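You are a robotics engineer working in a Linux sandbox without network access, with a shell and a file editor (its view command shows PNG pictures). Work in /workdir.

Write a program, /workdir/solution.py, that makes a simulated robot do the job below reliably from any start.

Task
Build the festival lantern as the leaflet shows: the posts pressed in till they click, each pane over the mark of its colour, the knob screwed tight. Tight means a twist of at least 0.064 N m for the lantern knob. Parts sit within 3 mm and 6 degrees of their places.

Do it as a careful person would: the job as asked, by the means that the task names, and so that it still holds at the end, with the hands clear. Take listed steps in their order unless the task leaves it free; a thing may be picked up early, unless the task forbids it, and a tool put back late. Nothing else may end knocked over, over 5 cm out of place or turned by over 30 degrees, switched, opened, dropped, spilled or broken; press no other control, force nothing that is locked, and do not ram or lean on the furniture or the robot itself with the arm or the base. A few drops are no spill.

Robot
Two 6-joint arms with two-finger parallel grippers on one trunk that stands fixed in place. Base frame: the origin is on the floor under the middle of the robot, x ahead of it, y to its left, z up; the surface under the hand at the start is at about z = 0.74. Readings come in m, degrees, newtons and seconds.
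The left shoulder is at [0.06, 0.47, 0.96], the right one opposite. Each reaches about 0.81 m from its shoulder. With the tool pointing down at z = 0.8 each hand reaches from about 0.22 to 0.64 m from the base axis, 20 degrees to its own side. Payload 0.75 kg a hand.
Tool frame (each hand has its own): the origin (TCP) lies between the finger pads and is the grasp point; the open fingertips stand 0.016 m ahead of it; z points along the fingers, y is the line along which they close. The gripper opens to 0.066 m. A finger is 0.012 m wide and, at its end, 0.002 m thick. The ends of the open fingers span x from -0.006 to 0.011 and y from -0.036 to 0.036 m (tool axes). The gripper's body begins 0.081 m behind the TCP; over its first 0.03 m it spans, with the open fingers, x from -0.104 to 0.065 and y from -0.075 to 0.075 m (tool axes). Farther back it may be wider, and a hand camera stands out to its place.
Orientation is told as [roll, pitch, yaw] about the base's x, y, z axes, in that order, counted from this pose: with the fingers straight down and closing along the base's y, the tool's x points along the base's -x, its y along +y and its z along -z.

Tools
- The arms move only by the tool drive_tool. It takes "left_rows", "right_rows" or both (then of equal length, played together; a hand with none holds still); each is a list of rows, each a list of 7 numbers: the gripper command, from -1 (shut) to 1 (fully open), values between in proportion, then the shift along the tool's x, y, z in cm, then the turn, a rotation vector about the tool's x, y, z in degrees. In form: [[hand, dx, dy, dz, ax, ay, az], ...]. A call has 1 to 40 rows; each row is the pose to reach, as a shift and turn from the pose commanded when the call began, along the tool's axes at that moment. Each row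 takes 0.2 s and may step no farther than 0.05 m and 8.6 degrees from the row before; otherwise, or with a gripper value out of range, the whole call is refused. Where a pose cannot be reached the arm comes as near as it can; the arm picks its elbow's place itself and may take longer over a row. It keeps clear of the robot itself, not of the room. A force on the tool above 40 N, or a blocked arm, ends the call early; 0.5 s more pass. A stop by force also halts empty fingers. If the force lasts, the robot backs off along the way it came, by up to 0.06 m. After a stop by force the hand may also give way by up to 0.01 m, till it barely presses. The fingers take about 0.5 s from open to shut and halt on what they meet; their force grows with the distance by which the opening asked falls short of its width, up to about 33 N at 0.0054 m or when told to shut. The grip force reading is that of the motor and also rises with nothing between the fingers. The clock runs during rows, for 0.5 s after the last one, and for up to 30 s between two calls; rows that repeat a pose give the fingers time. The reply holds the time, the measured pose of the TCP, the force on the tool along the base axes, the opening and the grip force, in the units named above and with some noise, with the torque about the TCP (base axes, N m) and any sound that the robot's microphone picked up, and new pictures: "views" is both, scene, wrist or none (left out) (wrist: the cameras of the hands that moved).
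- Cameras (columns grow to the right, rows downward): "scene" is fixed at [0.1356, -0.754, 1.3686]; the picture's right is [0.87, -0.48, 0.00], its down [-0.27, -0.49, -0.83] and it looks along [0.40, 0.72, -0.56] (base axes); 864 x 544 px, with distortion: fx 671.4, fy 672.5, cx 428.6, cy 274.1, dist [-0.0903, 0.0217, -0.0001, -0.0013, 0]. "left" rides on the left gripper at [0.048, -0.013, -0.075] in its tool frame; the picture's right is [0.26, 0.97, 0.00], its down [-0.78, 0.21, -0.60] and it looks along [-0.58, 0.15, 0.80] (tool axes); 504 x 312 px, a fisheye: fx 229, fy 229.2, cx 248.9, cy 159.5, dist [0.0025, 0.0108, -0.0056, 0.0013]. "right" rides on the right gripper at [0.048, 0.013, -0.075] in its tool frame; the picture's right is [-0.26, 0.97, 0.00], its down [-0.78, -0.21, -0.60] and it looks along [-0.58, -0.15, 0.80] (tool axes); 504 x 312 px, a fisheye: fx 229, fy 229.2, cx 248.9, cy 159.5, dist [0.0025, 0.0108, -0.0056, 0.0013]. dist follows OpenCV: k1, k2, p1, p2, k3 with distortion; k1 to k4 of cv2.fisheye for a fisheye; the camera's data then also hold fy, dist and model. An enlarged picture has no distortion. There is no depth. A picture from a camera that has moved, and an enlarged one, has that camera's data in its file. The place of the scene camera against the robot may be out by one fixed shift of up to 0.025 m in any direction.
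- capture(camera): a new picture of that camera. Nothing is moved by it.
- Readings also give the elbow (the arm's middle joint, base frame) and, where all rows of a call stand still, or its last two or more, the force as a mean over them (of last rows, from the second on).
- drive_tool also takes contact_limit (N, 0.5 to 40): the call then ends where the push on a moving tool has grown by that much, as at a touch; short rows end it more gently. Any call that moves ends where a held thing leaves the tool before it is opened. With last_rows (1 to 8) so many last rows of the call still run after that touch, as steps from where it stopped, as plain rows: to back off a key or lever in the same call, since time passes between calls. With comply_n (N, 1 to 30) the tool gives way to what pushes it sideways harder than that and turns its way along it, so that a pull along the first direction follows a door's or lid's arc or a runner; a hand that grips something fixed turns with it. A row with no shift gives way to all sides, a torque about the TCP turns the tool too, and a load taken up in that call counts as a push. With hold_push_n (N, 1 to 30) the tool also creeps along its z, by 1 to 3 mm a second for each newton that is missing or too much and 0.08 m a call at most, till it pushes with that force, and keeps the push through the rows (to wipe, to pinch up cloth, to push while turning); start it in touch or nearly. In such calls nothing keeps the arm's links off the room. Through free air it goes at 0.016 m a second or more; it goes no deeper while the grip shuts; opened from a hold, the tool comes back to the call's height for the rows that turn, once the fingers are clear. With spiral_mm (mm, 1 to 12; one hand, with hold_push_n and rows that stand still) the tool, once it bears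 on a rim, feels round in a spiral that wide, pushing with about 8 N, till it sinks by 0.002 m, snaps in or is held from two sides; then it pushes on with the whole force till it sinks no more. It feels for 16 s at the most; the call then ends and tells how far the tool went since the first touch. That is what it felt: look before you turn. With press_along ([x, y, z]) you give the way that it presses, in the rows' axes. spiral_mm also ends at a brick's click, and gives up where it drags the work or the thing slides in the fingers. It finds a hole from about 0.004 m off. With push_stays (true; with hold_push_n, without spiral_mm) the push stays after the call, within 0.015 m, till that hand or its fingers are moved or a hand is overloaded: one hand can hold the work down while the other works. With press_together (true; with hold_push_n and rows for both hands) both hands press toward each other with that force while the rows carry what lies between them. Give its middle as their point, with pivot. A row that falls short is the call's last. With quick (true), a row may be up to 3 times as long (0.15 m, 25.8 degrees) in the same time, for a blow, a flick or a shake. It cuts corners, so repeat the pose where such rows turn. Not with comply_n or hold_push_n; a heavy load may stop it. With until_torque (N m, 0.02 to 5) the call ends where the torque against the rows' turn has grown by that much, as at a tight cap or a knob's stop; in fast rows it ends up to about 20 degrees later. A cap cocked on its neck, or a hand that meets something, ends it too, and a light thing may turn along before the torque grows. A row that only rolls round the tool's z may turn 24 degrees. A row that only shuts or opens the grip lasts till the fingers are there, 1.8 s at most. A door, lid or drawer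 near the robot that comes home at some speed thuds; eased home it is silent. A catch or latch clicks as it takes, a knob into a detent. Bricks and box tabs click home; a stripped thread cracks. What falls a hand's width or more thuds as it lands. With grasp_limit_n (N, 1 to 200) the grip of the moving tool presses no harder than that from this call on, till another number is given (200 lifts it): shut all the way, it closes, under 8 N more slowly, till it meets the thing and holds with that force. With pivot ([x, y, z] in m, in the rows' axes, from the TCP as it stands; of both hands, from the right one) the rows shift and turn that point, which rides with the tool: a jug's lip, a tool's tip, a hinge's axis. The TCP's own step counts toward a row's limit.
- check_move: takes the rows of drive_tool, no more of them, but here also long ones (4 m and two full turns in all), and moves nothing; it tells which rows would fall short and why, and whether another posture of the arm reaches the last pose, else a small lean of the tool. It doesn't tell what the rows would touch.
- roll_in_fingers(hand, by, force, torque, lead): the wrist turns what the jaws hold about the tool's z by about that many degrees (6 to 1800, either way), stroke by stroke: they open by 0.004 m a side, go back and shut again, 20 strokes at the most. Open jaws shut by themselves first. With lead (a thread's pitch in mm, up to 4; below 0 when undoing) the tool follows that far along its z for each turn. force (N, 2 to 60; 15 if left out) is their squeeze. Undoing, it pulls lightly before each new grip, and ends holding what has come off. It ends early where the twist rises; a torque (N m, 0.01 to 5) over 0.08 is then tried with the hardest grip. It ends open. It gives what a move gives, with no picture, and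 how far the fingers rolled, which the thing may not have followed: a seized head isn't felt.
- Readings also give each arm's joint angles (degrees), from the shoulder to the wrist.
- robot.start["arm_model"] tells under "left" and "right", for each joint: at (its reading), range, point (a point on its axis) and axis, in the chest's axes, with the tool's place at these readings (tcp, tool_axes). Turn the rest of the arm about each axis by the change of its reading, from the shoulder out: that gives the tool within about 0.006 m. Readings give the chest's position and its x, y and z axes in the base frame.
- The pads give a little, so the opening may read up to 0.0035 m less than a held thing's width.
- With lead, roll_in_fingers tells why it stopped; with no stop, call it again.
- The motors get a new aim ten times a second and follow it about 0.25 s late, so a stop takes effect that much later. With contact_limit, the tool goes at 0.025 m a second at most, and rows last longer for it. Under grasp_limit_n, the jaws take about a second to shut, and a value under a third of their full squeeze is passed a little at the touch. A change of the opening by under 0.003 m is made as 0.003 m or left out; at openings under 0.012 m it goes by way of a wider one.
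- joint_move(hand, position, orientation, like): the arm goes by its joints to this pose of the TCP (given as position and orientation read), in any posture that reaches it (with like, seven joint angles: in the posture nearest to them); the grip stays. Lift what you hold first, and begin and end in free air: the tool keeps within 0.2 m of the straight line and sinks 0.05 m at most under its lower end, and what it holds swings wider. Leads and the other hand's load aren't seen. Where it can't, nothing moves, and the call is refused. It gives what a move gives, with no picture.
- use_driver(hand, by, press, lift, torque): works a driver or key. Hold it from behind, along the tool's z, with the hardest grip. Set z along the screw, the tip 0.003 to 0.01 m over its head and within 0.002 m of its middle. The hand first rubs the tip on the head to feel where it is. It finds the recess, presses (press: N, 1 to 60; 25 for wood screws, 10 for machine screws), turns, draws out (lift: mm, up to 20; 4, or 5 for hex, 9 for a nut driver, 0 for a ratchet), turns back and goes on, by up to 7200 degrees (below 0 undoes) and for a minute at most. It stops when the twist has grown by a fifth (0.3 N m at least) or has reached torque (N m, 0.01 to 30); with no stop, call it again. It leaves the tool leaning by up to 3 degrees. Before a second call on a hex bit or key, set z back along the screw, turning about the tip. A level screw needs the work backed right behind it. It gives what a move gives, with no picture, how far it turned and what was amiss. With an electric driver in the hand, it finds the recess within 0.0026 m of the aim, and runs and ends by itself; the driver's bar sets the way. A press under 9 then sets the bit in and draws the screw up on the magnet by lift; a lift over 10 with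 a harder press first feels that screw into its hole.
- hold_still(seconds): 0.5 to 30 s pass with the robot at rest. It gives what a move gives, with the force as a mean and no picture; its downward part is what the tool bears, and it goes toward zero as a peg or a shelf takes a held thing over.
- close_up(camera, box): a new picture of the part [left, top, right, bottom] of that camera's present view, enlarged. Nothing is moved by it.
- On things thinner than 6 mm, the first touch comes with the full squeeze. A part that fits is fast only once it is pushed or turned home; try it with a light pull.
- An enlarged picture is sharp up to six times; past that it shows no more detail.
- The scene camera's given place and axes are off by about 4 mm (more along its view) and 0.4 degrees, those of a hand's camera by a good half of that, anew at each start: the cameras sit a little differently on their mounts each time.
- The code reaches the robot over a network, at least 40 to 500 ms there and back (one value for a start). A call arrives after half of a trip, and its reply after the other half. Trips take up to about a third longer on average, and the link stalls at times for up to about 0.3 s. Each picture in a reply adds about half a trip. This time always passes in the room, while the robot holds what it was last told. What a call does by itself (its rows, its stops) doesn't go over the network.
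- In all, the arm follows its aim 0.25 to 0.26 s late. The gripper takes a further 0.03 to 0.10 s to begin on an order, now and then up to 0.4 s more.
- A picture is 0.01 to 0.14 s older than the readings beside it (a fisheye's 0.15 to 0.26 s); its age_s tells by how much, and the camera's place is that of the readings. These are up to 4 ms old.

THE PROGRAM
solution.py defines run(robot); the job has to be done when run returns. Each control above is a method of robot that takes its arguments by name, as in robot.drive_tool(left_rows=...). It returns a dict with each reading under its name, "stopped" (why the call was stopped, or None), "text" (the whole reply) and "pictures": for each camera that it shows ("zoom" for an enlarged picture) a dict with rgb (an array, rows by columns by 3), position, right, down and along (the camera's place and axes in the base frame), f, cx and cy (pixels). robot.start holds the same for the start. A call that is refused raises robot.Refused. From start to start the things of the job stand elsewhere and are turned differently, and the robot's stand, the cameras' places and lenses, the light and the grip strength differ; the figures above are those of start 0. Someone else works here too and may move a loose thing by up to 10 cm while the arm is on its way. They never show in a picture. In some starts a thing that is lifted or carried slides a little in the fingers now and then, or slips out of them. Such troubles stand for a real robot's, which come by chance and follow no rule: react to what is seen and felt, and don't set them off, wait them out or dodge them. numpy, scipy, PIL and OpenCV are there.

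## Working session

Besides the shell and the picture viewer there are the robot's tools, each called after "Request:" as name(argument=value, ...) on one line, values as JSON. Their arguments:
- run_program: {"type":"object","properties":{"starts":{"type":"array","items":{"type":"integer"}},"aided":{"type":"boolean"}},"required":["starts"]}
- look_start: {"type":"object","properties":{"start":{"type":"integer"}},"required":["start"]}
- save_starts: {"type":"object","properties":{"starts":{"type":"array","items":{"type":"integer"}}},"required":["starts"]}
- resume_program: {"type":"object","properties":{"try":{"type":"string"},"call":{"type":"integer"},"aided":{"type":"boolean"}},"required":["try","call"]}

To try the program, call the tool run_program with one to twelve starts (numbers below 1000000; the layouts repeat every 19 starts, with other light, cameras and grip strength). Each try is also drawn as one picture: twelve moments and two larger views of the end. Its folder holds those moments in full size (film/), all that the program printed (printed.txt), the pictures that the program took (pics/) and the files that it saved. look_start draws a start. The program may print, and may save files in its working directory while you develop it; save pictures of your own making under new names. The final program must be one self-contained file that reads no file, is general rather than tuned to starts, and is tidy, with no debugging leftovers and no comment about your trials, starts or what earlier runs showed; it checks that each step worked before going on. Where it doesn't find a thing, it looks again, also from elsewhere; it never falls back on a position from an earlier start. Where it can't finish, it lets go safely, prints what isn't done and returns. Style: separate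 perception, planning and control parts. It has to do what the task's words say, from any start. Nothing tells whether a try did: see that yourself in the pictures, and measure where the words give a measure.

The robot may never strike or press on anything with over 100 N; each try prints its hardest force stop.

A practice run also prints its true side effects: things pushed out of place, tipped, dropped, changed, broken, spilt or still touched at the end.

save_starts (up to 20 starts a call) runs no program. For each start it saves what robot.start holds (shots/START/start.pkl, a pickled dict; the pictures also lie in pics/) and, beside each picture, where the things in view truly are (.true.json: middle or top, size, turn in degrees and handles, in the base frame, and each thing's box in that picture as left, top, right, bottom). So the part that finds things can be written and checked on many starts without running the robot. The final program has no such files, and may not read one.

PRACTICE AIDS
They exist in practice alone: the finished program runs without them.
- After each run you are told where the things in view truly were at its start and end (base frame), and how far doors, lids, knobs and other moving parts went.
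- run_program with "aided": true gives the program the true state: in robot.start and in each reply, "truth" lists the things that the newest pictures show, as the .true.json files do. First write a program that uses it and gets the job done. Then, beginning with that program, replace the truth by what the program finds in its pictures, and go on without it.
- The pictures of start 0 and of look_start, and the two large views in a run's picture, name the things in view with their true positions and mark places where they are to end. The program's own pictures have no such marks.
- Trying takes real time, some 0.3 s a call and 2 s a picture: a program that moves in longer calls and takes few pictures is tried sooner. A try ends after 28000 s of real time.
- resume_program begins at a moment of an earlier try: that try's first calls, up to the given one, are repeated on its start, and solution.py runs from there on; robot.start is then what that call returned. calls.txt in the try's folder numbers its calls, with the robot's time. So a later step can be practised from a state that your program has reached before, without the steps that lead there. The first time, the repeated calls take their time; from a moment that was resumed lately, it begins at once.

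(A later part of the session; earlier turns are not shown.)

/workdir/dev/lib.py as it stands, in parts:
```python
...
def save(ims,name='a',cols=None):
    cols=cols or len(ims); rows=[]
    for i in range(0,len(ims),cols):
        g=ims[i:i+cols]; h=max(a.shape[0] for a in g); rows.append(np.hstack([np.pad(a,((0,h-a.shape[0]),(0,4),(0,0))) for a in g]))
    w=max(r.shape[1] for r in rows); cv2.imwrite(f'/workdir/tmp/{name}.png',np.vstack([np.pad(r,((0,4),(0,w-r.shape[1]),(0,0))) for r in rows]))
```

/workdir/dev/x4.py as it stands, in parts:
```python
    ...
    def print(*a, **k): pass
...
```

```bash
cd /workdir; ls runs/049_start235/pics | grep png | sed -n 38,70p | tr '\n' ' '; sed -n 2085,2330p solution.py
```

```text
092_zoom.png 095_zoom.png 096_zoom.png 110_zoom.png 113_zoom.png 122_zoom.png 124_zoom.png 125_zoom.png 140_zoom.png 142_zoom.png 151_zoom.png 154_zoom.png 155_zoom.png 170_zoom.png 174_zoom.png 183_zoom.png 185_zoom.png 191_zoom.png 195_zoom.png 202_zoom.png 205_zoom.png 206_zoom.png 220_zoom.png 222_zoom.png 229_zoom.png 232_zoom.png 234_zoom.png 240_zoom.png 242_zoom.png 250_zoom.png 252_zoom.png 253_zoom.png 274_zoom.png     def find_hauled_lantern(self, arm, pivot, sense):
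        """Measures the lantern after a haul, in which it may have lagged about the place where it was held."""
        picture, hauled = self.look.close_up(arm, self.base, 16), self.base.pose
        for lag in (2, 9, 16):
            self.base.put(hauled @ pivot @ upright((0, 0, 0), -sense * lag * DEG) @ inv(pivot))
            if self.look.measure(arm, self.base, spread_of((2, 2, 1), (0.3, 0.3, 2), pivot), picture):
                return
        self.base.put(hauled)
        raise Upset("the lantern did not follow the hand")

    # ---- handling a part

    def call(self, side):
        self.side = side
        return self.look.call(side)

    def find_lantern(self, arm, spread=spread_of((2, 2, 0.7), (0.25, 0.25, 1.5))):
        """Measures the lantern from where the hand is. Returns the picture."""
        picture = self.look.close_up(arm, self.base)
        if not self.look.measure(arm, self.base, spread, picture):
            raise Upset("the lantern is not where it was")
        return picture

    def approach(self, arm, thing, grip, opening, rise):
        """Comes down to just over a grip, looking at the thing on the way. Returns the tool's pose at the grip."""
        arm.set_opening(opening)
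        self.look.go(arm, arm.chain.joints(short_of(thing, grip, rise)))
        shifts = (2.5, 2.5, 2.5 if thing.holder is None and thing is not self.base else 1.2)
        spread = loose_spread(thing.kind, shifts, tilt=0.3 if thing is self.base else 3 if thing.toppled else 1.5)
        picture = self.look.close_up(arm, thing)
        if not self.look.measure(arm, thing, spread, picture):
            raise Upset(f"the {thing.kind} is not where it was")
        if thing.colour and thing.holder is self.rack:
            if pane_colour(picture, thing.pose, self.world.scenery([thing])) not in (None, thing.colour):
                raise Upset("the pane has another colour")
        arm.slide(short_of(thing, grip, rise - 8 * MM))
        arm.slide(short_of(thing, grip, 8 * MM), 8 * MM)
        return thing.pose @ grip

    def close_in(self, arm, target):
        arm.settle(PAD, apply(target, PAD), 1 * MM, 4)
        arm.sink(PAD, apply(target, PAD))

    def grasp(self, arm, thing, grip, opening, rise):
        self.close_in(arm, self.approach(arm, thing, grip, opening, rise))
        arm.move_fingers(0)

    def pick_up(self, arm, thing, grip, lift):
        """Shuts the fingers on a part and lifts it."""
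        arm.move_fingers(0)
        if not arm.grips(thing.handling.width):
            thing.failed_grips.append(arm.pose[:3, 1])
            self.release(arm, thing.handling.opening, rise_over(thing, grip))
            raise Upset(f"the fingers missed the {thing.kind}")
        thing.home = thing.pose
        thing.put(thing.pose, arm)
        thing.local = pinched(thing, grip)
        arm.slide(shift(z=lift) @ arm.pose, free=False)

    def release(self, arm, opening, rise):
        arm.relax()
        arm.move_fingers(opening)
        arm.rise(rise)

    def stand_up(self, arm, thing):
        """Takes a toppled part with the hand aslant one way, and lets go of it with the hand aslant the other way."""
        grip, end = choose_righting(arm.chain, self.world, thing)
        if grip is None:
            raise Upset(f"the fingers cannot get at the toppled {thing.kind}")
        arm.slide(self.approach(arm, thing, grip, thing.handling.opening, RIGHTING_LIFT))
        self.pick_up(arm, thing, grip, RIGHTING_LIFT)
        self.look.go(arm, arm.chain.joints(shift(z=RIGHTING_LIFT) @ end))
        arm.slide(shift(z=12 * MM) @ end)
        arm.slide(end, free=False)
        thing.put(thing.pose)
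        self.release(arm, thing.handling.opening, RIGHTING_LIFT)
        self.look.search(arm, [thing], [thing.position], toppled=True)

    def take(self, arm, thing, seat):
        handling = thing.handling
        for _ in range(3):
            if thing.toppled:
                self.stand_up(arm, thing)
        grip = choose_grip(arm.chain, self.world, thing, self.base.pose @ seat)
        if grip is None:
            raise Upset(f"the fingers cannot get at the {thing.kind}")
        inside = norm((thing.position - self.base.position)[:2]) < 0.08
        self.close_in(arm, self.approach(arm, thing, grip, handling.opening, rise_over(thing, grip)))
        self.pick_up(arm, thing, grip, handling.lift)
        if inside:
            self.look.withdraw(arm)

    def measure_held(self, arm, thing):
        """Finds out how a part lies in the fingers."""
        if not arm.grips(thing.handling.width):
            raise Upset(f"the {thing.kind} has left the fingers")
        pad = inv(thing.local) @ shift(*PAD)
        picture = self.look.close_up(arm, thing, 14)
        for shifts, turns in PANE_LEEWAYS if thing.kind == "pane" else LEEWAYS:
            if self.look.measure(arm, thing, spread_of(shifts, turns, pad), picture, SLIDES):
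                return
        raise Upset(f"the {thing.kind} is not in the fingers")

    def line_up(self, arm, thing, seat):
        """Brings a held part over its seat, leaning it if the reach needs that. Returns the seat, turned as it is."""
        handling = thing.handling
        clearance = Clearance(self.world, handling.opening, ignore=[thing])
        self.measure_held(arm, thing)
        for lean in leans_toward(arm.chain.shoulder, apply(self.base.pose @ seat, handling.foot)):
            pose = choose_seat(arm.chain, clearance, handling, lean @ self.base.pose @ seat, thing.local)[1]
            if pose is not None:
                break
        else:
            raise Upset(f"the seat of the {thing.kind} is out of reach")
        seat = inv(lean @ self.base.pose) @ pose

        def tool(height):
            return shift(z=handling.depth + height) @ lean @ self.base.pose @ seat @ inv(thing.local)

        self.look.go(arm, arm.chain.joints(tool(handling.watch)))
        picture = self.find_lantern(arm)
        if thing is self.knob:
            self.look.measure(arm, self.dome, spread_of((1.2, 1.2, 0.2), (0.2, 0.2, 0.05)), picture)
            seat[:2, 3] = self.dome.local[:2, 3]
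        self.measure_held(arm, thing)
        arm.slide(tool(handling.watch - 4 * MM))
        arm.slide(tool(HOVER + 5 * MM * (thing.kind == "pane")), 3 * MM)
        return seat

    def enter(self, arm, thing, seat):
        """Leads a part's foot into the mouth of its seat. Tells whether it went in."""
        handling = thing.handling
        tip = apply(thing.local, handling.foot)
        mouth = apply(self.base.pose @ seat, handling.foot) + UP * handling.depth
        arm.settle(tip, mouth - UP * (0.3 if thing.kind == "post" else 1) * MM)
        for depth in (5, 8) if thing.kind == "post" else (3,):
            arm.sink(tip, mouth - UP * depth * MM)
            if self.height(thing, seat) < handling.depth + (-2 if thing.kind == "post" else 5) * MM:
                return True
        return False

    def height(self, thing, seat):
        foot = thing.handling.foot
        return apply(thing.pose, foot)[2] - apply(self.base.pose @ seat, foot)[2]

    def is_down(self, arm, thing, seat, most):
        """Tells whether a held part is at most so high over its seat. One that seems higher may only have slid."""
        if self.height(thing, seat) > most:
            self.measure_held(arm, thing)
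        return self.height(thing, seat) <= most

    def lower(self, arm, thing, seat):
        """Lowers a part all the way into its seat. Tells whether it got there."""
        handling = thing.handling
        tip, target = apply(thing.local, handling.foot), self.base.pose @ seat @ inv(thing.local)
        if not self.enter(arm, thing, seat):
            return False
        if thing.kind == "pane":
            arm.dip(shift(z=handling.depth - 15 * MM) @ target, tip, free=False)
            if self.height(thing, seat) > handling.depth - 7 * MM or arm.thrust > 9:
                return False
            arm.slide(shift(z=3 * MM) @ target, 4 * MM, free=False)
            return self.is_down(arm, thing, seat, 12 * MM) and self.in_grooves(arm, thing, seat)
        arm.dip(shift(z=-1 * MM) @ target, tip, free=False)
        if thing.kind == "post" and not self.is_down(arm, thing, seat, 8 * MM):
            return False
        arm.press(tip, 10 if thing.kind == "post" else 3)
        return self.is_down(arm, thing, seat, 3 * MM)

    def in_grooves(self, arm, pane, seat):
        """Tells whether a pane that is still held stands between the middles of its two posts."""
        if not self.look.measure(arm, self.base, spread_of((3, 3, 1), (0.3, 0.3, 2))):
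            return False
        corners = apply(inv(self.base.pose @ seat) @ pane.pose, [(-0.025, 0, 0.1), (0.025, 0, 0.1)])
        return np.abs(corners[:, 1]).max() < 4 * MM

    def sits_right(self, arm, thing, seat, picture=None):
        """Tells whether a part is seen in its seat. If it is, it counts as part of the lantern from now on."""
        before = thing.pose, thing.holder
        thing.put(self.base.pose @ seat, self.base)
        picture = picture or self.look.close_up(arm, thing)
        seen = self.look.measure(arm, thing, loose_spread(thing.kind, (1, 1, 2), 1.5, 1), picture)
        seen = seen and (thing is not self.knob or looks_golden(picture, KNOB, thing.pose))
        miss = gap(self.base.pose @ seat, thing.pose)
        right = seen and norm(miss[:2]) < 3 * MM and abs(miss[2]) < 4 * MM and norm(miss[3:5]) < 4 * DEG
        thing.put(*((self.base.pose @ seat, self.base) if right else before))
        return right

    def check_seated(self, arm, thing, seat):
        if not self.sits_right(arm, thing, seat, self.find_lantern(arm)):
            raise Upset(f"the {thing.kind} does not sit right")

    def put_in(self, arm, thing):
        """Puts a held part in its seat and lets go of it."""
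        handling = thing.handling
        for miss in MISSES:
            self.seat = seat = self.line_up(arm, thing, self.seat)
            aside = turn(UP * (bearing(self.base.position - arm.chain.shoulder) - yaw_of(self.base.pose))) @ miss
            if self.lower(arm, thing, shift(*aside) @ seat):
                break
            arm.rise(handling.depth + handling.watch - self.height(thing, seat), free=False)
        else:
            raise Trouble(f"the {thing.kind} does not go in")
        rise = rise_over(thing, inv(thing.local)) + 0.01
        thing.put(self.base.pose @ seat, self.base)
        self.release(arm, handling.opening, rise)
        self.check_seated(arm, thing, seat)

    def mount(self, side, thing, seat):
        """Takes a part and puts it in its seat, which is given in the base's frame. Goes on where a setback left it."""
        if thing is not self.part:
            self.part, self.seat = thing, seat
        if thing.holder is not self.base:
            shoulder = self.arms[side].chain.shoulder
            farther = norm(self.base.position - shoulder) > norm(self.place + UP * BASE_HEIGHT - shoulder) + 0.015
            self.arrange_lantern(12 * MM if farther else np.inf, 16 * DEG if thing.kind == "pane" else np.inf)
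            arm = self.call(side)
            if thing.holder is not arm:
                self.take(arm, thing, self.seat)
            self.put_in(arm, thing)
        self.part = None

    # ---- the parts

    def set_candle(self):
        self.mount("right", self.candle, shift(z=-RECESS))

    def set_post(self):
        """Puts the next post in the empty socket that is farthest from the left arm."""
        if self.part is None:
            self.last_post, self.clicks = self.world.on(self.rack, "post")[0], self.count_clicks()
        taken = [post.local[:3, 3] for post in self.world.on(self.base, "post") if post is not self.last_post]
        empty = [seat for seat in map(socket_pose, range(6)) if all(norm(seat[:3, 3] - at) > 0.02 for at in taken)]
        shoulder = self.arms["left"].chain.shoulder
        self.mount("left", self.last_post, max(empty, key=lambda seat: norm((self.base.pose @ seat)[:3, 3] - shoulder)))

    def count_clicks(self):
        return sum(arm.clicks for arm in self.arms.values())

    def has_clicked(self):
        return self.count_clicks() > self.clicks

    def press_post(self):
        """Presses the last post till it clicks, with the fingertips round its pin and on its shoulder."""
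        post, opening = self.last_post, 13 * MM
        seat, clearance = post.local, Clearance(self.world, opening, ignore=[post])
```

```bash
cd /workdir; python3 - <<'E'
from PIL import Image
ns=['095','096','110','122','140','154']
ims=[Image.open(f'runs/049_start235/pics/{n}_zoom.png').convert('RGB') for n in ns]
print([i.size for i in ims])
W,H=620,480
o=Image.new('RGB',(W*3,H*2))
for k,i in enumerate(ims):
    i=i.copy(); s=min(W/i.width,H/i.height); i=i.resize((int(i.width*s),int(i.height*s)))
    o.paste(i,((k%3)*W,(k//3)*H))
o.save('/tmp/c235.png')
E
```

```text
[(504, 504), (504, 504), (504, 504), (504, 504), (504, 504), (504, 504)]
```

View /tmp/c235.png

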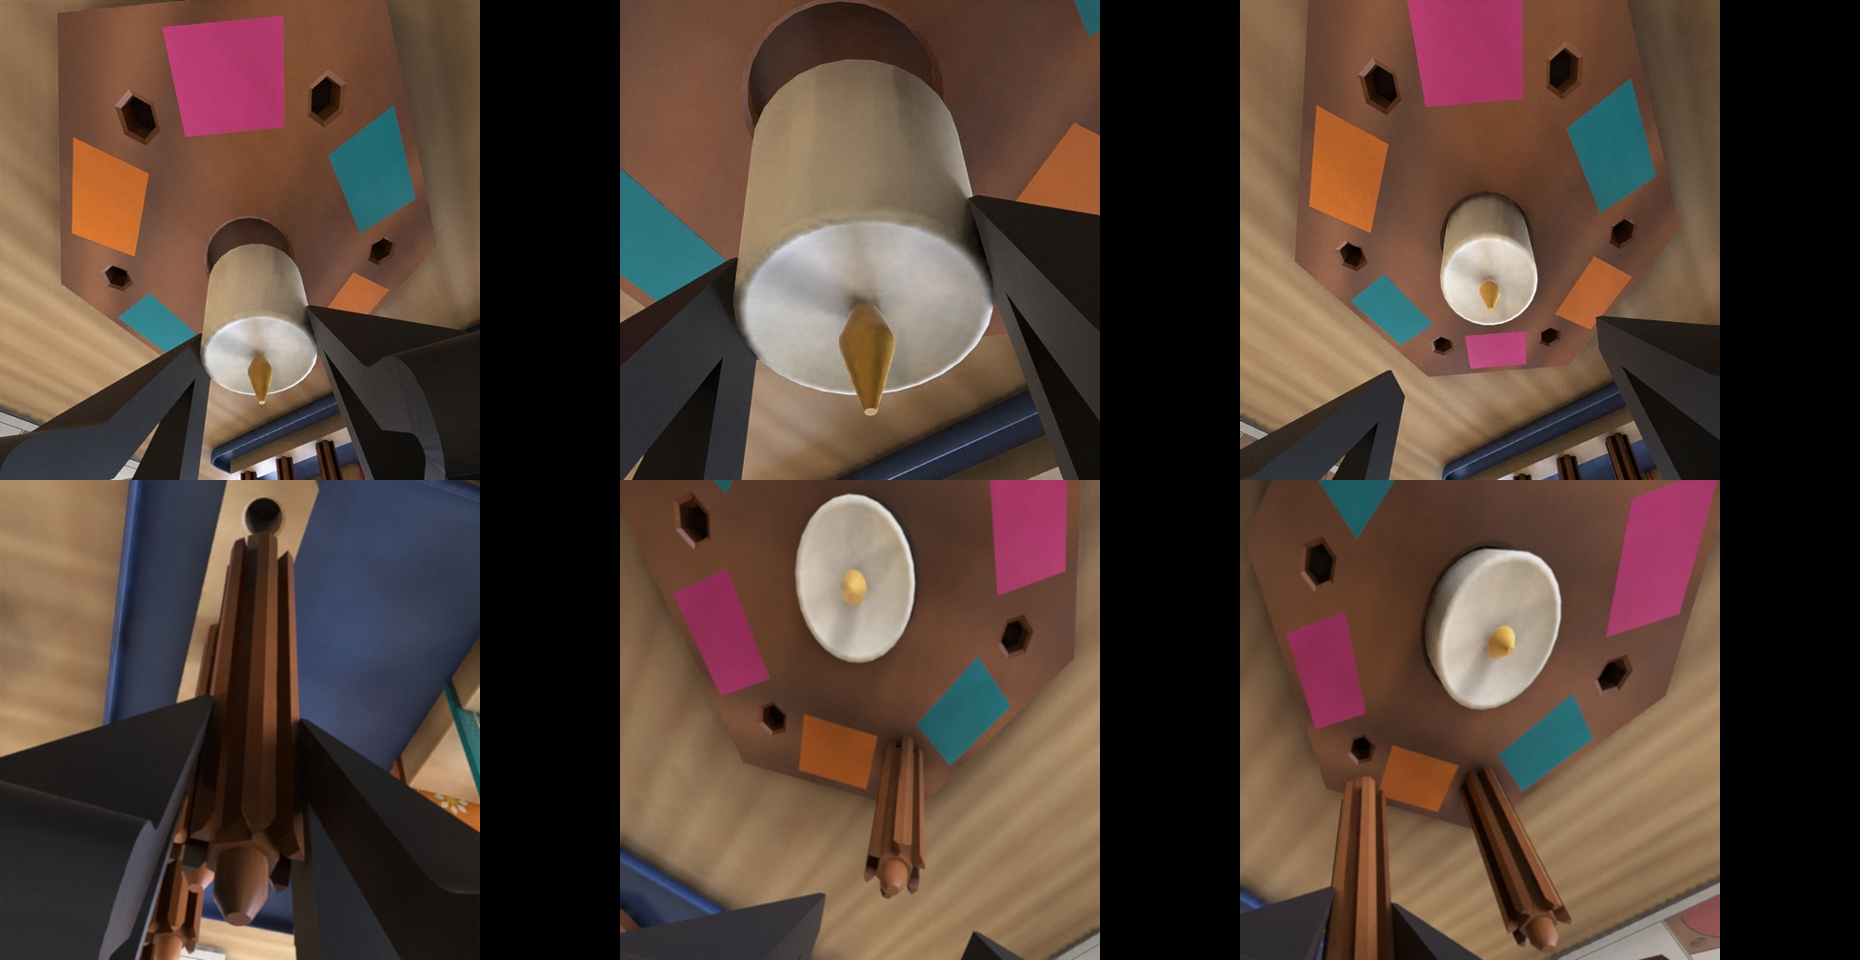

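```bash
cd /workdir; cat dev/build.sh; ls dev dev/src; grep -n "def press\b" -A42 solution.py | head -120
```

```text
#!/bin/bash
# build.sh [extra files] -> dev build ; build.sh final -> clean build.  Always writes dev/sol.py (importable, no hooks)
cd /workdir/dev
cat src/*.py > sol.py
if [ "$1" = final ]; then cp sol.py ../solution.py; else cat sol.py hooks.py "$@" > ../solution.py; fi
python3 -c "import ast;ast.parse(open('/workdir/solution.py').read())" && wc -l ../solution.py
dev:
an1.py
an2.py
an3.py
an4.py
an5.py
an6.py
base_exp.py
build.sh
ck.py
e1.py
e2.py
e3.py
ed.py
final_038.py
final_049.py
fits.py
geo1.py
hooks.py
kin.py
lib.py
m1.py
m10.py
m11.py
m12.py
m13.py
m14.py
m15.py
m16.py
m17.py
m18.py
m19.py
m2.py
m20.py
m21.py
m22.py
m23.py
m24.py
m25.py
m26.py
m27.py
m28.py
m29.py
m3.py
m30.py
m31.py
m32.py
m33.py
m34.py
m35.py
m36.py
m37.py
m38.py
m39.py
m4.py
m40.py
m41.py
m42.py
m43.py
m44.py
m45.py
m46.py
m47.py
m48.py
m49.py
m5.py
m50.py
m51.py
m52.py
m53.py
m6.py
m60.py
m61.py
m62.py
m63.py
m64.py
m65.py
m66.py
m67.py
m68.py
m7.py
m70.py
m71.py
m72.py
m73.py
m74.py
m75.py
m76.py
m77.py
m8.py
m9.py
mont.py
plot.py
q_base.py
resume.sh
sol.py
sol_old.py
src
src_027
src_030
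src_034
src_035
src_036
src_037
src_041
src_045
src_049
src_fallen
t_base.py
t_cal.py
t_fing.py
t_free.py
t_leaf.py
t_leaf2.py
t_leaf3.py
t_leaf4.py
t_spot.py
tr.sh
unused.py
x1.py
x2.py
x3.py
x4.py
x_centre.py
x_common.py
x_drop.py
x_drop2.py
x_drop3.py
x_drop4.py
x_knob.py
x_old.py
x_play.py
x_setdown.py
x_slide.py
x_topple.py
x_twist.py

dev/src:
a_geometry.py
b_shapes.py
c_vision.py
d_chain.py
e_world.py
f_arm.py
g_look.py
h_job.py
1650:    def press(self, tip, force):
1651-        self.bear_down(tip, force, self.eased_aim())
1652-        self.relax()
1653-
1654-    def screw(self, force, torque):
1655-        """Bears down and rolls on as far as the wrist can. Tells whether the twist reached the torque."""
1656-        self.bear_down(np.zeros(3), force, self.eased_aim())
1657-        stopped = self.roll(ROLL_END, 15 * DEG, until_torque=torque)
1658-        if stopped and "torque" not in stopped:
1659-            raise Upset(stopped)
1660-        self.relax()
1661-        return bool(stopped)
1662-
1663-    def wind_up(self, force, torque):
1664-        """Like screw, but bit by bit and by the readings. The twist stays on, so that nothing is turned back."""
1665-        self.bear_down(np.zeros(3), force, self.eased_aim())
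1666-        for _ in range(20):
1667-            self.drive([self.aim + self.chain.roll_sense * 1.5 * DEG * (np.arange(6) == ROLL)])
1668-            reached = self.torque > torque + ROLL_FRICTION
1669-            if reached:
1670-                break
1671-        self.relax(ROLL)
1672-        return reached
1673-
1674-    def relax(self, count=6):
1675-        """Takes the strain off the first joints."""
1676-        aim = np.where(np.arange(6) < count, self.q - self.lag.mean(0), self.aim)
1677-        self.drive([(self.aim + aim) / 2, aim])
1678-
1679-    def set_opening(self, opening):
1680-        self.grip = float(np.clip(2 * opening / FULL_OPENING - 1, -1, 1))
1681-
1682-    def move_fingers(self, opening):
1683-        self.set_opening(opening)
1684-        self.drive([self.aim] * 2)
1685-
1686-    def grips(self, width):
1687-        """Whether the fingers are shut on something of about this width."""
1688-        return self.grip < -0.99 and max(width - 3.5 * MM, 0.25 * width) < self.opening < width + 1.3 * MM
1689-
1690-    def fingers(self, pose=None, opening=None):
1691-        """The two fingers as shapes with their poses."""
1692-        pose = self.pose if pose is None else pose
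```

```bash
cd /workdir; sed -n 1985,2030p solution.py; sed -n 2330,2536p solution.py
```

```text
class Job:
    """The steps of the leaflet."""

    def __init__(self, robot):
        self.robot, self.world = robot, World()
        self.arms = {side: Arm(robot, side) for side in ("left", "right")}
        self.look = Lookout(self.arms, self.world)
        self.base, self.tray, self.rack, self.candle, self.ring, self.dome, self.knob = (
            self.world.add(kind, NOWHERE) for kind in ("base", "tray", "rack", "candle", "ring", "dome", "knob"))
        for kind, y, z, yaw in (("post", 0, 0.019, 30 * DEG), ("pane", 0.12, TRAY_FLOOR, 90 * DEG)):
            for k in range(6):
                self.world.add(kind, upright((RACK_PITCH * k, y, z), yaw), self.rack)
        self.steps = [
            ("looking over the table", self.survey),
            ("drawing the base near", self.fetch_base),
            ("the candle", self.set_candle),
            *[("a post", self.set_post), ("pressing a post in", self.press_post)] * 6,
            *[("a pane", self.set_pane)] * 6,
            ("the ring", self.set_ring),
            ("the dome", self.set_dome),
            ("the knob", self.set_knob),
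            ("screwing the knob tight", self.tighten_knob),
            ("clearing the hands", self.clear_hands),
        ]
        self.side, self.place = "right", None          # the arm at work, and where the lantern is to stand
        self.first_bay, self.front = None, None        # the bay that is filled first, and the one that is to face left
        self.part, self.seat = None, None              # the part that is being put in, and where
        self.last_post, self.clicks = None, 0          # the last post, and the clicks that were heard before it

    # ---- getting ready

    def survey(self):
        for arm in self.arms.values():
            arm.anchor()
        right = self.look.call("right")
        self.look.find_base(right, self.base)
        self.look.calibrate(right, self.base)
        left = self.look.call("left")
        self.look.calibrate(left, self.base)
        self.look.find_rack(left, self.rack)
        self.look.read_colours(left, self.rack)
        loose = [self.tray, self.ring, self.dome, self.candle, self.knob]
        self.look.search(self.look.call("right"), loose)
        for thing in loose:
            thing.slot = thing.pose
        seat, clearance = post.local, Clearance(self.world, opening, ignore=[post])
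        home = self.has_clicked()
        for _ in range(3):
            if home:
                return
            options = [(*choose_touch(arm.chain, clearance, post, PIN_GRIPS), arm.side) for arm in self.arms.values()]
            _, grip, side = min(options, key=lambda option: option[0] + (option[2] != self.side))
            if grip is None:
                raise Trouble("the post is out of reach")
            arm = self.call(side)
            self.grasp(arm, post, grip, opening, rise_over(post, grip))
            home = arm.grips(8 * MM) and self.press_home(arm, post, seat)
            self.release(arm, 30 * MM, rise_over(post, grip) + 0.01)
            self.check_seated(arm, post, seat)
        if not home:
            raise Trouble("the post does not click")

    def twist_of(self, arm, post, seat):
        """Measures how far a post is turned in its socket. It counts as straight if it does not show."""
        picture, fits = self.look.close_up(arm, post), [Fit(self.base.pose @ seat, 0.7)]
        for local in (seat @ upright((0, 0, 0), angle * DEG) for angle in (-5, 0, 5)):
            post.local = local
            fits.append(self.look.fit(picture, post, loose_spread("post", 1.5, 2.5)))
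        post.put(max(fits, key=lambda fit: fit.share).pose, self.base)
        return wrap(yaw_of(post.local) - yaw_of(seat))

    def press_home(self, arm, post, seat):
        """Presses ever harder till the post clicks. Its peg has play, so any twist is undone before the next push.

        Tells whether the click was heard or, after the hardest push, the post is seen to have sunk home.
        """
        start, forces = arm.eased_aim(), list(PRESS_FORCES)
        for _ in range(2 * len(PRESS_FORCES)):
            arm.bear_down(FINGERTIP, forces[0], start)
            if self.has_clicked():
                break
            twisted = self.twist_of(arm, post, seat)
            if abs(twisted) > 1.2 * DEG:
                start[ROLL] += twisted * arm.chain.roll_sense
            if abs(twisted) < 2.5 * DEG:
                forces.pop(0)
            if not forces:
                break
        arm.relax()
        return self.has_clicked() or (not forces and seat[2, 3] - post.local[2, 3] > CLICK_TRAVEL / 2)

    def set_pane(self):
        """Fills the three bays that face the left arm; then the lantern is turned half round for the other three."""
        count = sum(pane is not self.part for pane in self.world.on(self.base, "pane"))
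        front = self.first_bay + 3 * (count // 3)
        bay = (front + (0, 1, -1)[count % 3]) % 6
        if count == 3 and self.part is None:
            self.front = front
            self.arrange_lantern(12 * MM, 12 * DEG)
        fitting = (pane for pane in self.world.on(self.rack, "pane") if pane.colour == MARK_COLOURS[bay])
        self.mount("left", self.part or next(fitting), bay_pose(bay))

    def set_ring(self):
        self.mount("right", self.ring, shift(z=POST_BODY))

    def set_dome(self):
        self.mount("right", self.dome, shift(z=POST_BODY + RING_HEIGHT - SPIGOT))

    def set_knob(self):
        self.mount("right", self.knob, self.dome.local @ shift(z=THREAD_TOP))

    def knob_gap(self, arm):
        """Measures how far the knob still stands over the dome's neck."""
        self.find_lantern(arm)
        self.knob.local[:2, 3] = self.dome.local[:2, 3]
        picture = arm.close_up(apply(self.knob.pose, KNOB.corners), 25)
        if not self.look.measure(arm, self.knob, spread_of((1, 1, 1.5), (0.3, 0.3, 0.05)), picture):
            raise Upset("the knob is not on the dome")
        return self.knob.local[2, 3] - self.dome.local[2, 3] - NECK_TOP

    def tighten_knob(self):
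        """Screws the knob on stroke by stroke. Bearing down keeps the dome from turning with it."""
        handling = self.knob.handling
        options = [(*choose_screwing(arm.chain, self.knob), arm.side) for arm in self.arms.values()]
        _, grip, side = min(options, key=lambda option: option[0] + (option[2] != self.side))
        if grip is None:
            raise Trouble("the knob is out of reach")
        arm = self.call(side)
        self.grasp(arm, self.knob, grip, handling.opening, rise_over(self.knob, grip))
        stops, force, least = 0, 9.0, np.inf
        for _ in range(16):
            if not arm.grips(handling.width):
                raise Upset("the fingers missed the knob")
            stroke = arm.wind_up if stops else arm.screw
            stops = stops + 1 if stroke(force, KNOB_TORQUE) else 0
            arm.move_fingers(handling.opening)
            arm.roll(-ROLL_END, 22 * DEG)
            space = self.knob_gap(arm)
            if stops > 1 and space < 2.8 * MM:
                self.centre_dome(arm)
                return self.release(arm, handling.opening, rise_over(self.knob, grip))
            if not stops and space > least - 0.2 * MM:
                force = min(force + 1.5, 14)
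            least = min(least, space)
            middle = (self.knob.pose @ grip)[:3, 3]
            arm.settle(np.zeros(3), middle, 1.2 * MM, 3)
            if abs(arm.pose[2, 3] - middle[2]) > 1.5 * MM:
                arm.sink(np.zeros(3), middle)
            arm.move_fingers(0)
        raise Trouble("the knob does not come tight")

    def centre_dome(self, arm):
        """Screwing leaves the dome at the edge of its play. Two crosswise pinches of the knob set it in the middle."""
        for angle in (-45, 45):
            arm.roll(angle * DEG, 22 * DEG)
            self.find_lantern(arm)
            arm.settle(np.zeros(3), apply(self.base.pose, UP * (arm.pose[2, 3] - self.base.position[2])))
            arm.move_fingers(0)
            arm.move_fingers(self.knob.handling.opening)

    def clear_hands(self):
        for arm in self.arms.values():
            self.look.park(arm)

    # ---- setbacks

    def take_stock(self):
        """Lifts the hand that was at work, and finds the lantern and the part again."""
        arm, part = self.arms[self.side], self.part
        last = None if part is None else part.pose
        held = part is not None and part.holder in self.arms.values() and part.holder.grips(part.handling.width)
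        if part is not None and not held and part.holder is not self.base:
            part.put(NOWHERE)
        if not self.world.on(arm) and arm.grip < -0.99:
            arm.move_fingers(min(arm.opening + 0.02, FULL_OPENING))
        self.look.withdraw(arm, 0.03)
        if self.place is None:
            return
        self.look.view(arm, self.base.position, 0.3, 0, 10)
        if not self.look.measure(arm, self.base, spread_of((3, 3, 1), (0.3, 0.3, 3))):
            self.look.search(arm, [self.base], [self.base.position])
        if part is not None and not held:
            self.find_part(arm, part, last)

    def find_part(self, arm, part, last):
        """Looks for the part in its seat, and then where it came from."""
        if part.home is not None:
            middle = apply(self.base.pose @ self.seat, part.shape.corners.mean(0))
            votes = [self.sits_right(arm, part, self.seat) for _ in self.look.circle(arm, middle, 0.2)]
            if sum(votes) > len(votes) / 2:
                return
            part.put(NOWHERE)
        if part.kind in LOOSE_KINDS:
            self.look.search(arm, [self.tray], [self.tray.position])
            self.look.search(arm, [part], [last[:3, 3]], toppled=part.kind in RESTING_TILTS)
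        else:
            self.look.find_in_rack(self.call("left"), self.rack, part)

    def work(self):
        """Takes the steps in their order. After a setback it takes stock and tries the step again."""
        setbacks = 0
        while self.steps:
            try:
                if setbacks:
                    self.take_stock()
                self.steps[0][1]()
            except Upset:
                setbacks += 1
                if setbacks > MOST_SETBACKS:
                    raise
            else:
                self.steps.pop(0)
                setbacks = 0

    def set_down(self, arm, thing):
        """Lowers a held part to where it came from or, failing that, onto what is under it."""
        target = thing.home @ inv(thing.local)
        try:
            self.look.withdraw(arm)
            self.look.go(arm, arm.chain.joints(shift(z=thing.handling.lift) @ target))
        except Upset:
            clearance = self.look.clearance(arm)
            target = next(pose for pose in (shift(z=-drop * MM) @ arm.pose for drop in itertools.count(0, 2))
                          if clearance(pose) < 2 * MM)
        tip, height = apply(thing.local, thing.handling.foot), max(arm.pose[2, 3] - target[2, 3], 0)
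        for aside in (0, 0.7, -0.7, 1.4, -1.4, 2.1, -2.1):
            if arm.let_down(target @ shift(y=aside * MM), tip, height):
                return

    def give_up(self):
        """Sets down what is held, opens the hands and takes them out of the way."""
        for arm in sorted(self.arms.values(), key=lambda arm: arm.side != self.side):
            for thing in self.world.on(arm):
                with contextlib.suppress(Trouble, self.robot.Refused):
                    self.set_down(arm, thing)
                thing.put(thing.pose)
            with contextlib.suppress(Trouble, self.robot.Refused):
                arm.move_fingers(min(arm.opening + 0.02, FULL_OPENING))
                self.look.withdraw(arm, 0.03)
                self.look.park(arm)


def run(robot):
    job = Job(robot)
    try:
        job.work()
    except Exception as trouble:
        print(f"Stopped at {job.steps[0][0]}: {trouble}.")
        print("Not done:", ", ".join(name for name, _ in job.steps))
        job.give_up()
    else:
        print("The lantern is built and its knob is tight.")
```

```bash
cd /workdir; cat dev/hooks.py; cat dev/x_common.py; cat dev/x_centre.py; sed -n 1590,1652p solution.py; grep -n "PRESS_FORCES =" solution.py
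```

```text
# ---------------------------------------------------------------- development hooks
import pickle, time, traceback, sys, types, io, base64, zlib
np.set_printoptions(suppress=True, precision=1, linewidth=200)
LOG = []; PICS = []; MOVES = []; NOTES = []; FITS = []; CKPT = {}; TRACE = []; DEPTH = [0]; CALL0 = [0]; EVENTS = []
def ncall(): return CALL0[0] + len(LOG) - 1
def tr(*a):
    TRACE.append('%4d %5.0f ' % (ncall(), ROBOT.t) + ' ' * DEPTH[0] + ' '.join(str(x) for x in a))
def mmdeg(g): return np.r_[g[:3] * 1e3, g[3:] / DEG]
def _strip(r):
    r = dict(r); r['pictures'] = {c: {k: v for k, v in p.items() if k != 'rgb'} for c, p in r.get('pictures', {}).items()}; return r
class Rec:
    def __init__(s, robot):
        s.r = robot; s.start = robot.start; s.Refused = robot.Refused; s.real = {}; s.t = robot.start.get('t', 0); s.truth = robot.start.get('truth')
        LOG.append(('start', {}, _strip(robot.start)))
    def __getattr__(s, name):
        f = getattr(s.r, name)
        def g(**k):
            t0 = time.time()
            try: r = f(**k)
            except s.Refused as e:
                tr('REFUSED', name, e); raise
            s.real[name] = s.real.get(name, 0) + time.time() - t0
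            LOG.append((name, k, _strip(r))); s.t = r.get('t', s.t); s.truth = r.get('truth', s.truth)
            odd = {a: b for a, b in r.items() if not a.startswith(('left_', 'right_', 'chest', 'text', 'truth', 'pictures', 'arm_model', 'mean force')) and a != 't' and 'allow a turn' not in a and b is not None and name not in ('capture', 'close_up')}
            if odd: tr('!', name, str(odd.get('stopped') or '')[:200], str({a: b for a, b in odd.items() if 'stopped' not in a})[:200])
            return r
        return g
_as_picture = Arm.as_picture
def _as_picture2(self, data):
    p = _as_picture(self, data); p.index = len(PICS); p.call = ncall(); p.tool = self.pose
    PICS.append(dict(side=self.side, pose=p.pose, tool=p.tool, q=p.q, opening=self.opening, call=ncall(), f=data['f'], cx=data['cx'], cy=data['cy'], position=np.array(data['position'])))
    return p
Arm.as_picture = _as_picture2
_creep = Arm.creep
def _creep2(self, path, *a, **k):
    q0 = self.q.copy(); lag = self.lag.copy(); aim0 = self.aim.copy(); r = _creep(self, path, *a, **k)
    MOVES.append(dict(side=self.side, q0=q0, aim0=aim0, path=np.array(path), q=self.q.copy(), aim=self.aim.copy(), lag=lag, stopped=r, call=ncall(), k=k, a=a))
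    tr('creep', len(path), 'miss', mmdeg(gap(self.chain.pose(path[-1]), self.pose)), 'F', np.array(self.reply[self.side + '_force']), 'op %.1f' % (self.opening * 1e3))
    return r
Arm.creep = _creep2
_fit_pose, _fit_slid, INNER = fit_pose, fit_slid, [0]
def fit_slid(picture, shape, expected, covariance, others, slides):
    INNER[0] = 1; f = _fit_slid(picture, shape, expected, covariance, others, slides); INNER[0] = 0
    return _note_fit(f, [picture], shape, expected, covariance, others)
def fit_pose(picture, shape, expected, covariance, others=(), keep=3):
    f = _fit_pose(picture, shape, expected, covariance, others, keep)
    return f if INNER[0] else _note_fit(f, [picture], shape, expected, covariance, others)
def _note_fit(f, pictures, shape, expected, covariance, others):
    names = {id(v): k for k, v in SHAPES.items()}
    members = [(names.get(id(s)), T) for s, T in getattr(shape, 'members', [(shape, np.eye(4))])]
    FITS.append(dict(index=[p.index for p in pictures], call=pictures[0].call, members=members, expected=expected, cov=covariance, others=[(names.get(id(s)), T) for s, T in others], pose=f.pose, share=f.share, count=f.count))
    tr('fit#%d' % (len(FITS) - 1), members[0][0], 'pic', pictures[0].call, 'share %.2f n %.0f' % (f.share, f.count), mmdeg(gap(expected, f.pose)), 'at', f.pose[:3, 3] * 1e3)
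    return f
def _show(x):
    if isinstance(x, Thing): return x.kind
    if isinstance(x, Arm): return x.side
    if isinstance(x, (str, bool, np.bool_)): return str(x)
    if isinstance(x, float): return '%.4f' % x
    return ''
def _wrap(cls, name, after=None):
    f = getattr(cls, name, None)
    if f is None: return
    def g(self, *a, **k):
        if after is None: tr('>', name, *[s for s in map(_show, a) if s])
        DEPTH[0] += 1; n = len(LOG)
        try: r = f(self, *a, **k)
        except Trouble as e:
            if not getattr(e, 'told', 0): e.told = 1; tr('RAISE', type(e).__name__, e); EVENTS.append('%d:%s' % (ncall(), e))
            raise
        finally: DEPTH[0] -= 1
        if after: tr(name, after(self, r, len(LOG) - n, *a))
        elif _show(r): tr('<', name, _show(r))
        return r
    g.__name__ = name; setattr(cls, name, g)
for _n in [n for n, v in vars(Job).items() if callable(v) and not n.startswith('_') and n not in ('height', 'emptiest', 'work', 'find_lantern', 'measure_held', 'release', 'call', 'count_clicks', 'has_clicked', 'turn_to_face', 'arrange_lantern')]: _wrap(Job, _n)
for _n in ('search', 'calibrate', 'read_colours', 'park', 'recognise'): _wrap(Lookout, _n)
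_wrap(Arm, 'settle', lambda s, r, n, *a: 'miss %.2f calls %d wl %.2f q %s' % (r * 1e3, n, s.wrist_lag / DEG, (s.q / DEG).round()))
_wrap(Arm, 'sink', lambda s, r, n, tip, goal: '%s F %s' % ((apply(s.pose, tip) - goal) * 1e3, np.array(s.reply[s.side + '_force'])))
_wrap(Arm, 'press', lambda s, r, n, *a: 'clicks %s calls %d' % (s.clicks, n))
_wrap(Arm, 'bear_down', lambda s, r, n, *a: '%.0f at %s F %s op %.1f' % (a[1], s.pose[:3, 3] * 1e3, np.array(s.reply[s.side + '_force']), s.opening * 1e3))
_wrap(Arm, 'move_fingers', lambda s, r, n, *a: 'op %.1f f %.0f' % (s.opening * 1e3, s.reply[s.side + '_grasp_force']))
_wrap(Arm, 'screw', lambda s, r, n, *a: '%s force %.1f q %.0f z %.1f' % (r, a[0], s.q[5] / DEG, s.pose[2, 3] * 1e3))
_wrap(Job, 'height', lambda s, r, n, *a: '%.1f' % (r * 1e3))
_wrap(Lookout, 'go', lambda s, r, n, arm, q: '%s %s' % (arm.pose[:3, 3] * 1e3, (q / DEG).round()))
class _P(pickle.Pickler):
    def persistent_id(self, o):
        if isinstance(o, Rec): return 'robot'
        if isinstance(o, Shape): return 'shape ' + next(k for k, v in SHAPES.items() if v is o)
        if isinstance(o, Picture): return 'none'
        if isinstance(o, type) and o.__module__ == Job.__module__: return 'class ' + o.__name__
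class _U(pickle.Unpickler):
    def persistent_load(self, s):
        w = s.split(); return ROBOT if s == 'robot' else None if s == 'none' else SHAPES[w[1]] if w[0] == 'shape' else globals()[w[1]]
def checkpoint(job, name):
    for a in job.arms.values(): a.reply = _strip(a.reply)
    b = io.BytesIO(); _P(b).dump(job); CKPT[ncall()] = b.getvalue(); tr('CKPT', name)
class _Steps(list):
    def pop(self, i):
        r = list.pop(self, i); JOB.steps = list(self); checkpoint(JOB, r[0]); JOB.steps = self; return r
_init = Job.__init__
def _init2(self, robot):
    globals()['JOB'] = self
    if 'RESUME' in globals() and robot.start['t'] > 1:
        one = min(RESUME, key=lambda r: abs(r[2] - robot.start['t']))
        CALL0[0] = one[0]; old = _U(io.BytesIO(zlib.decompress(base64.b64decode(one[1])))).load(); self.__dict__.update(old.__dict__)
        self.look.table_pictures = []; self.steps = [(a, getattr(self, getattr(b, '__name__', b))) for a, b in self.steps]
    else: _init(self, robot)
    if 'prepare' in globals(): prepare(self)
    self.steps = _Steps(self.steps)
Job.__init__ = _init2
_work = Job.work
def _work2(self):
    try: _work(self)
    except Exception: tr(traceback.format_exc()); raise
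Job.work = _work2
_run = run
def run(robot):
    robot = Rec(robot); t0 = time.time(); globals()['ROBOT'] = robot
    try:
        (globals().get('experiment') or _run)(robot)
    except Exception:
        print(traceback.format_exc()[-130:]); tr(traceback.format_exc())
    finally:
        if 'JOB' in globals(): NOTES.append(('cal', {s: (a.chain.offsets, a.chain.mount) for s, a in JOB.arms.items()})); print('left to do', len(JOB.steps), EVENTS[:8])
        pickle.dump(dict(log=LOG, pics=PICS, moves=MOVES, notes=NOTES, fits=FITS, ckpt=CKPT), open('log.pkl', 'wb')); open('trace.txt', 'w').write('\n'.join(TRACE) + '\n')
        print('real %.0f s' % (time.time() - t0), 'pics', len(PICS), 'cpu %.0f' % time.process_time())

_wrap(Arm, 'wind_up', lambda s, r, n, *a: '%s force %.1f calls %d q %.0f z %.1f' % (r, a[0], n, s.q[5] / DEG, s.pose[2, 3] * 1e3))

W = World()
def xgo(arm, q, load=None, ignore=()):
    path = plan_route(arm.chain, Clearance(W, .066 if load is None else arm.opening, load, ignore), arm.q, q)
    if path is None: raise Trouble('no route')
    s = arm.travel(path)
    if s: print('stopped', s)

def xpark(arm):
    s = 1 if arm.side == 'left' else -1
    xgo(arm, arm.chain.joints(frame(tool_rotation(s * 10 * DEG), (0.36, s * 0.52, 1.04))))

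def truth(name):
    return [t for t in list(ROBOT.truth) + TRUTH if name in t['name']]

def sight(arm, T, cov, key=0):
    p = arm.close_up(apply(T, BASE.corners), 8)
    f = fit_pose([p], BASE, T, cov)
    return (arm.side, p.q, inv(p.pose) @ f.pose, key), f

VIEWS = [(.27, 0, 10, 0, 22), (.36, 0, 0, -25, 32), (.24, 40, 25, -25, 18), (.24, 80, 25, -25, 32), (.24, -80, 25, 25, 32), (.24, -80, -15, 25, 18)]
def xcalibrate(arm, chains, sightings, T=None, key=0):
    p = arm.capture()
    if T is None:
        T, s = spot_base(p, (.15, -.4), (.7, .4))
        T = fit_pose([p], BASE, T, spread_of((3, 3, 10), (3, 3, 3))).pose
    n = 0
    for v in VIEWS:
        qs = (view_posture(arm.chain, T[:3, 3], d, *np.array(v[1:]) * DEG) for d in np.arange(v[0], .5, .03))
        q = next((q for q in qs if q is not None and arm.chain.pose(q)[2, 3] > .93), None)
        if q is None: print('skip', v); continue
        xgo(arm, q)
        if n < 2:
            p = arm.capture(); T1, s = spot_base(p, T[:2, 3] - .12, T[:2, 3] + .12)
            if abs(wrap(yaw_of(T1) - yaw_of(T))) > np.pi / 2: T1 = T1 @ upright((0, 0, 0), np.pi)
            T1 = fit_pose([p], BASE, T1, spread_of((3, 3, 10), (3, 3, 3))).pose
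        else: T1 = T
        s, f = sight(arm, T1, spread_of(2, 1) if n < 2 else spread_of(4, 1.5), key)
        g = gap(T, f.pose); n += 1
        print(arm.side[0], 'share %.2f' % f.share, (g[:3] * 1e3).round(1), (g[3:] / DEG).round(2))
        if f.share > .5:
            sightings.append(s); T = calibrate(chains, sightings)[key]
    return T

def zoom(arm, target, size, d, roll, tilt, off=25, lean=0):
    target = np.array(target)
    q = view_posture(arm.chain, target, d, roll * DEG, tilt * DEG, lean * DEG, off * DEG)
    if q is None: print('no view', target, d, roll, tilt); return
    xgo(arm, q); p = arm.close_up(target + box(*[(-size, size)] * 3) * .62, 0); NOTES.append((p.index, target)); return p

def odd(arm):
    return {k: v for k, v in arm.reply.items() if not k.startswith(('left', 'right', 'chest', 'text', 'truth', 'pictures')) and v is not None}


def _offsets(job, tag):
    truth = job.robot.capture(camera='scene')['truth']; at = {}
    things = truth if isinstance(truth, list) else sum(truth.values(), [])
    for t in things:
        for k in ('base', 'ring', 'dome', 'knob'):
            if k in t['name'] and 'centre' in t: at[k] = np.array(t['centre']) * 1e3
    line = tag + ' ' + ' '.join('%s %s' % (k, (v - at['base'] * (k != 'base')).round().astype(int).tolist()) for k, v in at.items() if 'base' in at)
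    tr('TRUE', line); open('offsets.txt', 'a').write(line + '\n')
def prepare(job):
    job.steps = job.steps[:-2] + job.steps[-2:-1] * 3 + job.steps[-1:]
    centre = Job.centre_dome
    def both(self, arm):
        _offsets(self, 'before'); centre(self, arm); _offsets(self, 'after ')
    Job.centre_dome = both
        return q - self.q

    def settle(self, tip, goal, tolerance=0.6 * MM, tries=10):
        """Sets waist and wrist so that the shoulder alone would take the tip to the goal. Returns the miss.

        The other joints rest, since they move in jerks. The wrist does so too, unless it takes a run-up.
        """
        aim = self.eased_aim()
        for attempt in range(tries + 1):
            steps = self.steps_to(tip, goal)
            misses = np.abs(steps) * norm(self.chain.jacobian(self.q, apply(self.pose, tip))[:2], axis=0)
            miss = np.hypot(misses[WAIST], misses[WRIST])
            if miss < tolerance * (1 + 0.08 * attempt) or attempt == tries:
                return miss
            wanted, aims = self.q + steps, []
            waist, wrist = misses[[WAIST, WRIST]] > 0.6 * tolerance
            sense = int(steps[WAIST] < 0)
            if waist:
                aim[WAIST] = wanted[WAIST] - self.lag[sense, WAIST]
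            if wrist:
                aim[WRIST] = wanted[WRIST] - self.wrist_lag
                aims = [aim - 0.9 * DEG * (np.arange(6) == WRIST)] * 2
            self.drive(aims + [aim.copy()])
            error = np.clip(self.q - wanted, -0.3 * DEG, 0.3 * DEG)
            self.lag[sense, WAIST] += 0.45 * error[WAIST] * waist
            self.wrist_lag += 0.35 * error[WRIST] * wrist

    def sink(self, tip, goal):
        """Takes the tip to the goal's height by the shoulder alone."""
        step = self.steps_to(tip, goal)[SHOULDER]
        aim = self.eased_aim()
        first, last = aim[SHOULDER], self.q[SHOULDER] + step - self.lag[int(step < 0), SHOULDER]
        self.drive([np.where(np.arange(6) == SHOULDER, angle, aim) for angle in [*np.linspace(first, last, 6), last]])

    def let_down(self, target, tip, height):
        """Sinks bit by bit from a height over a pose, unless something holds the tip up. Tells whether it got there."""
        self.slide(shift(z=height) @ target, free=False)
        for left in np.linspace(height, 0, int(height / (8 * MM)) + 2)[1:]:
            goal = apply(target, tip) + UP * left
            if left > 10 * MM:
                self.settle(tip, goal, tries=4)
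            self.sink(tip, goal)
            if apply(self.pose, tip)[2] > goal[2] + 4 * MM:
                return False
        return True

    def dip(self, target, tip, step=2 * MM, **options):
        """Creeps a short way to a pose with the elbow at rest, since the elbow moves in jerks."""
        start, path = apply(self.pose, tip), [self.q]
        way = apply(target, tip) - start
        count = int(norm(way) / step) + 1
        for left in np.arange(count - 1, -1, -1) / count:
            path.append(self.chain.nudge(path[-1], shift(z=-way[2] * left) @ target, tip, [ELBOW]))
        self.creep(path[1:], **options)

    def bear_down(self, tip, force, start):
        """Adds to the commands at the start what makes the tip push straight down with a force."""
        aim = start - self.chain.jacobian(self.q, apply(self.pose, tip))[2] * force / STIFFNESS
        self.drive([self.aim + (aim - self.aim) * share for share in (0.25, 0.5, 0.75, 1, 1)])

    def press(self, tip, force):
        self.bear_down(tip, force, self.eased_aim())
        self.relax()
1976:PRESS_FORCES = (4, 9, 14, 19, 23, 27, 31)
```

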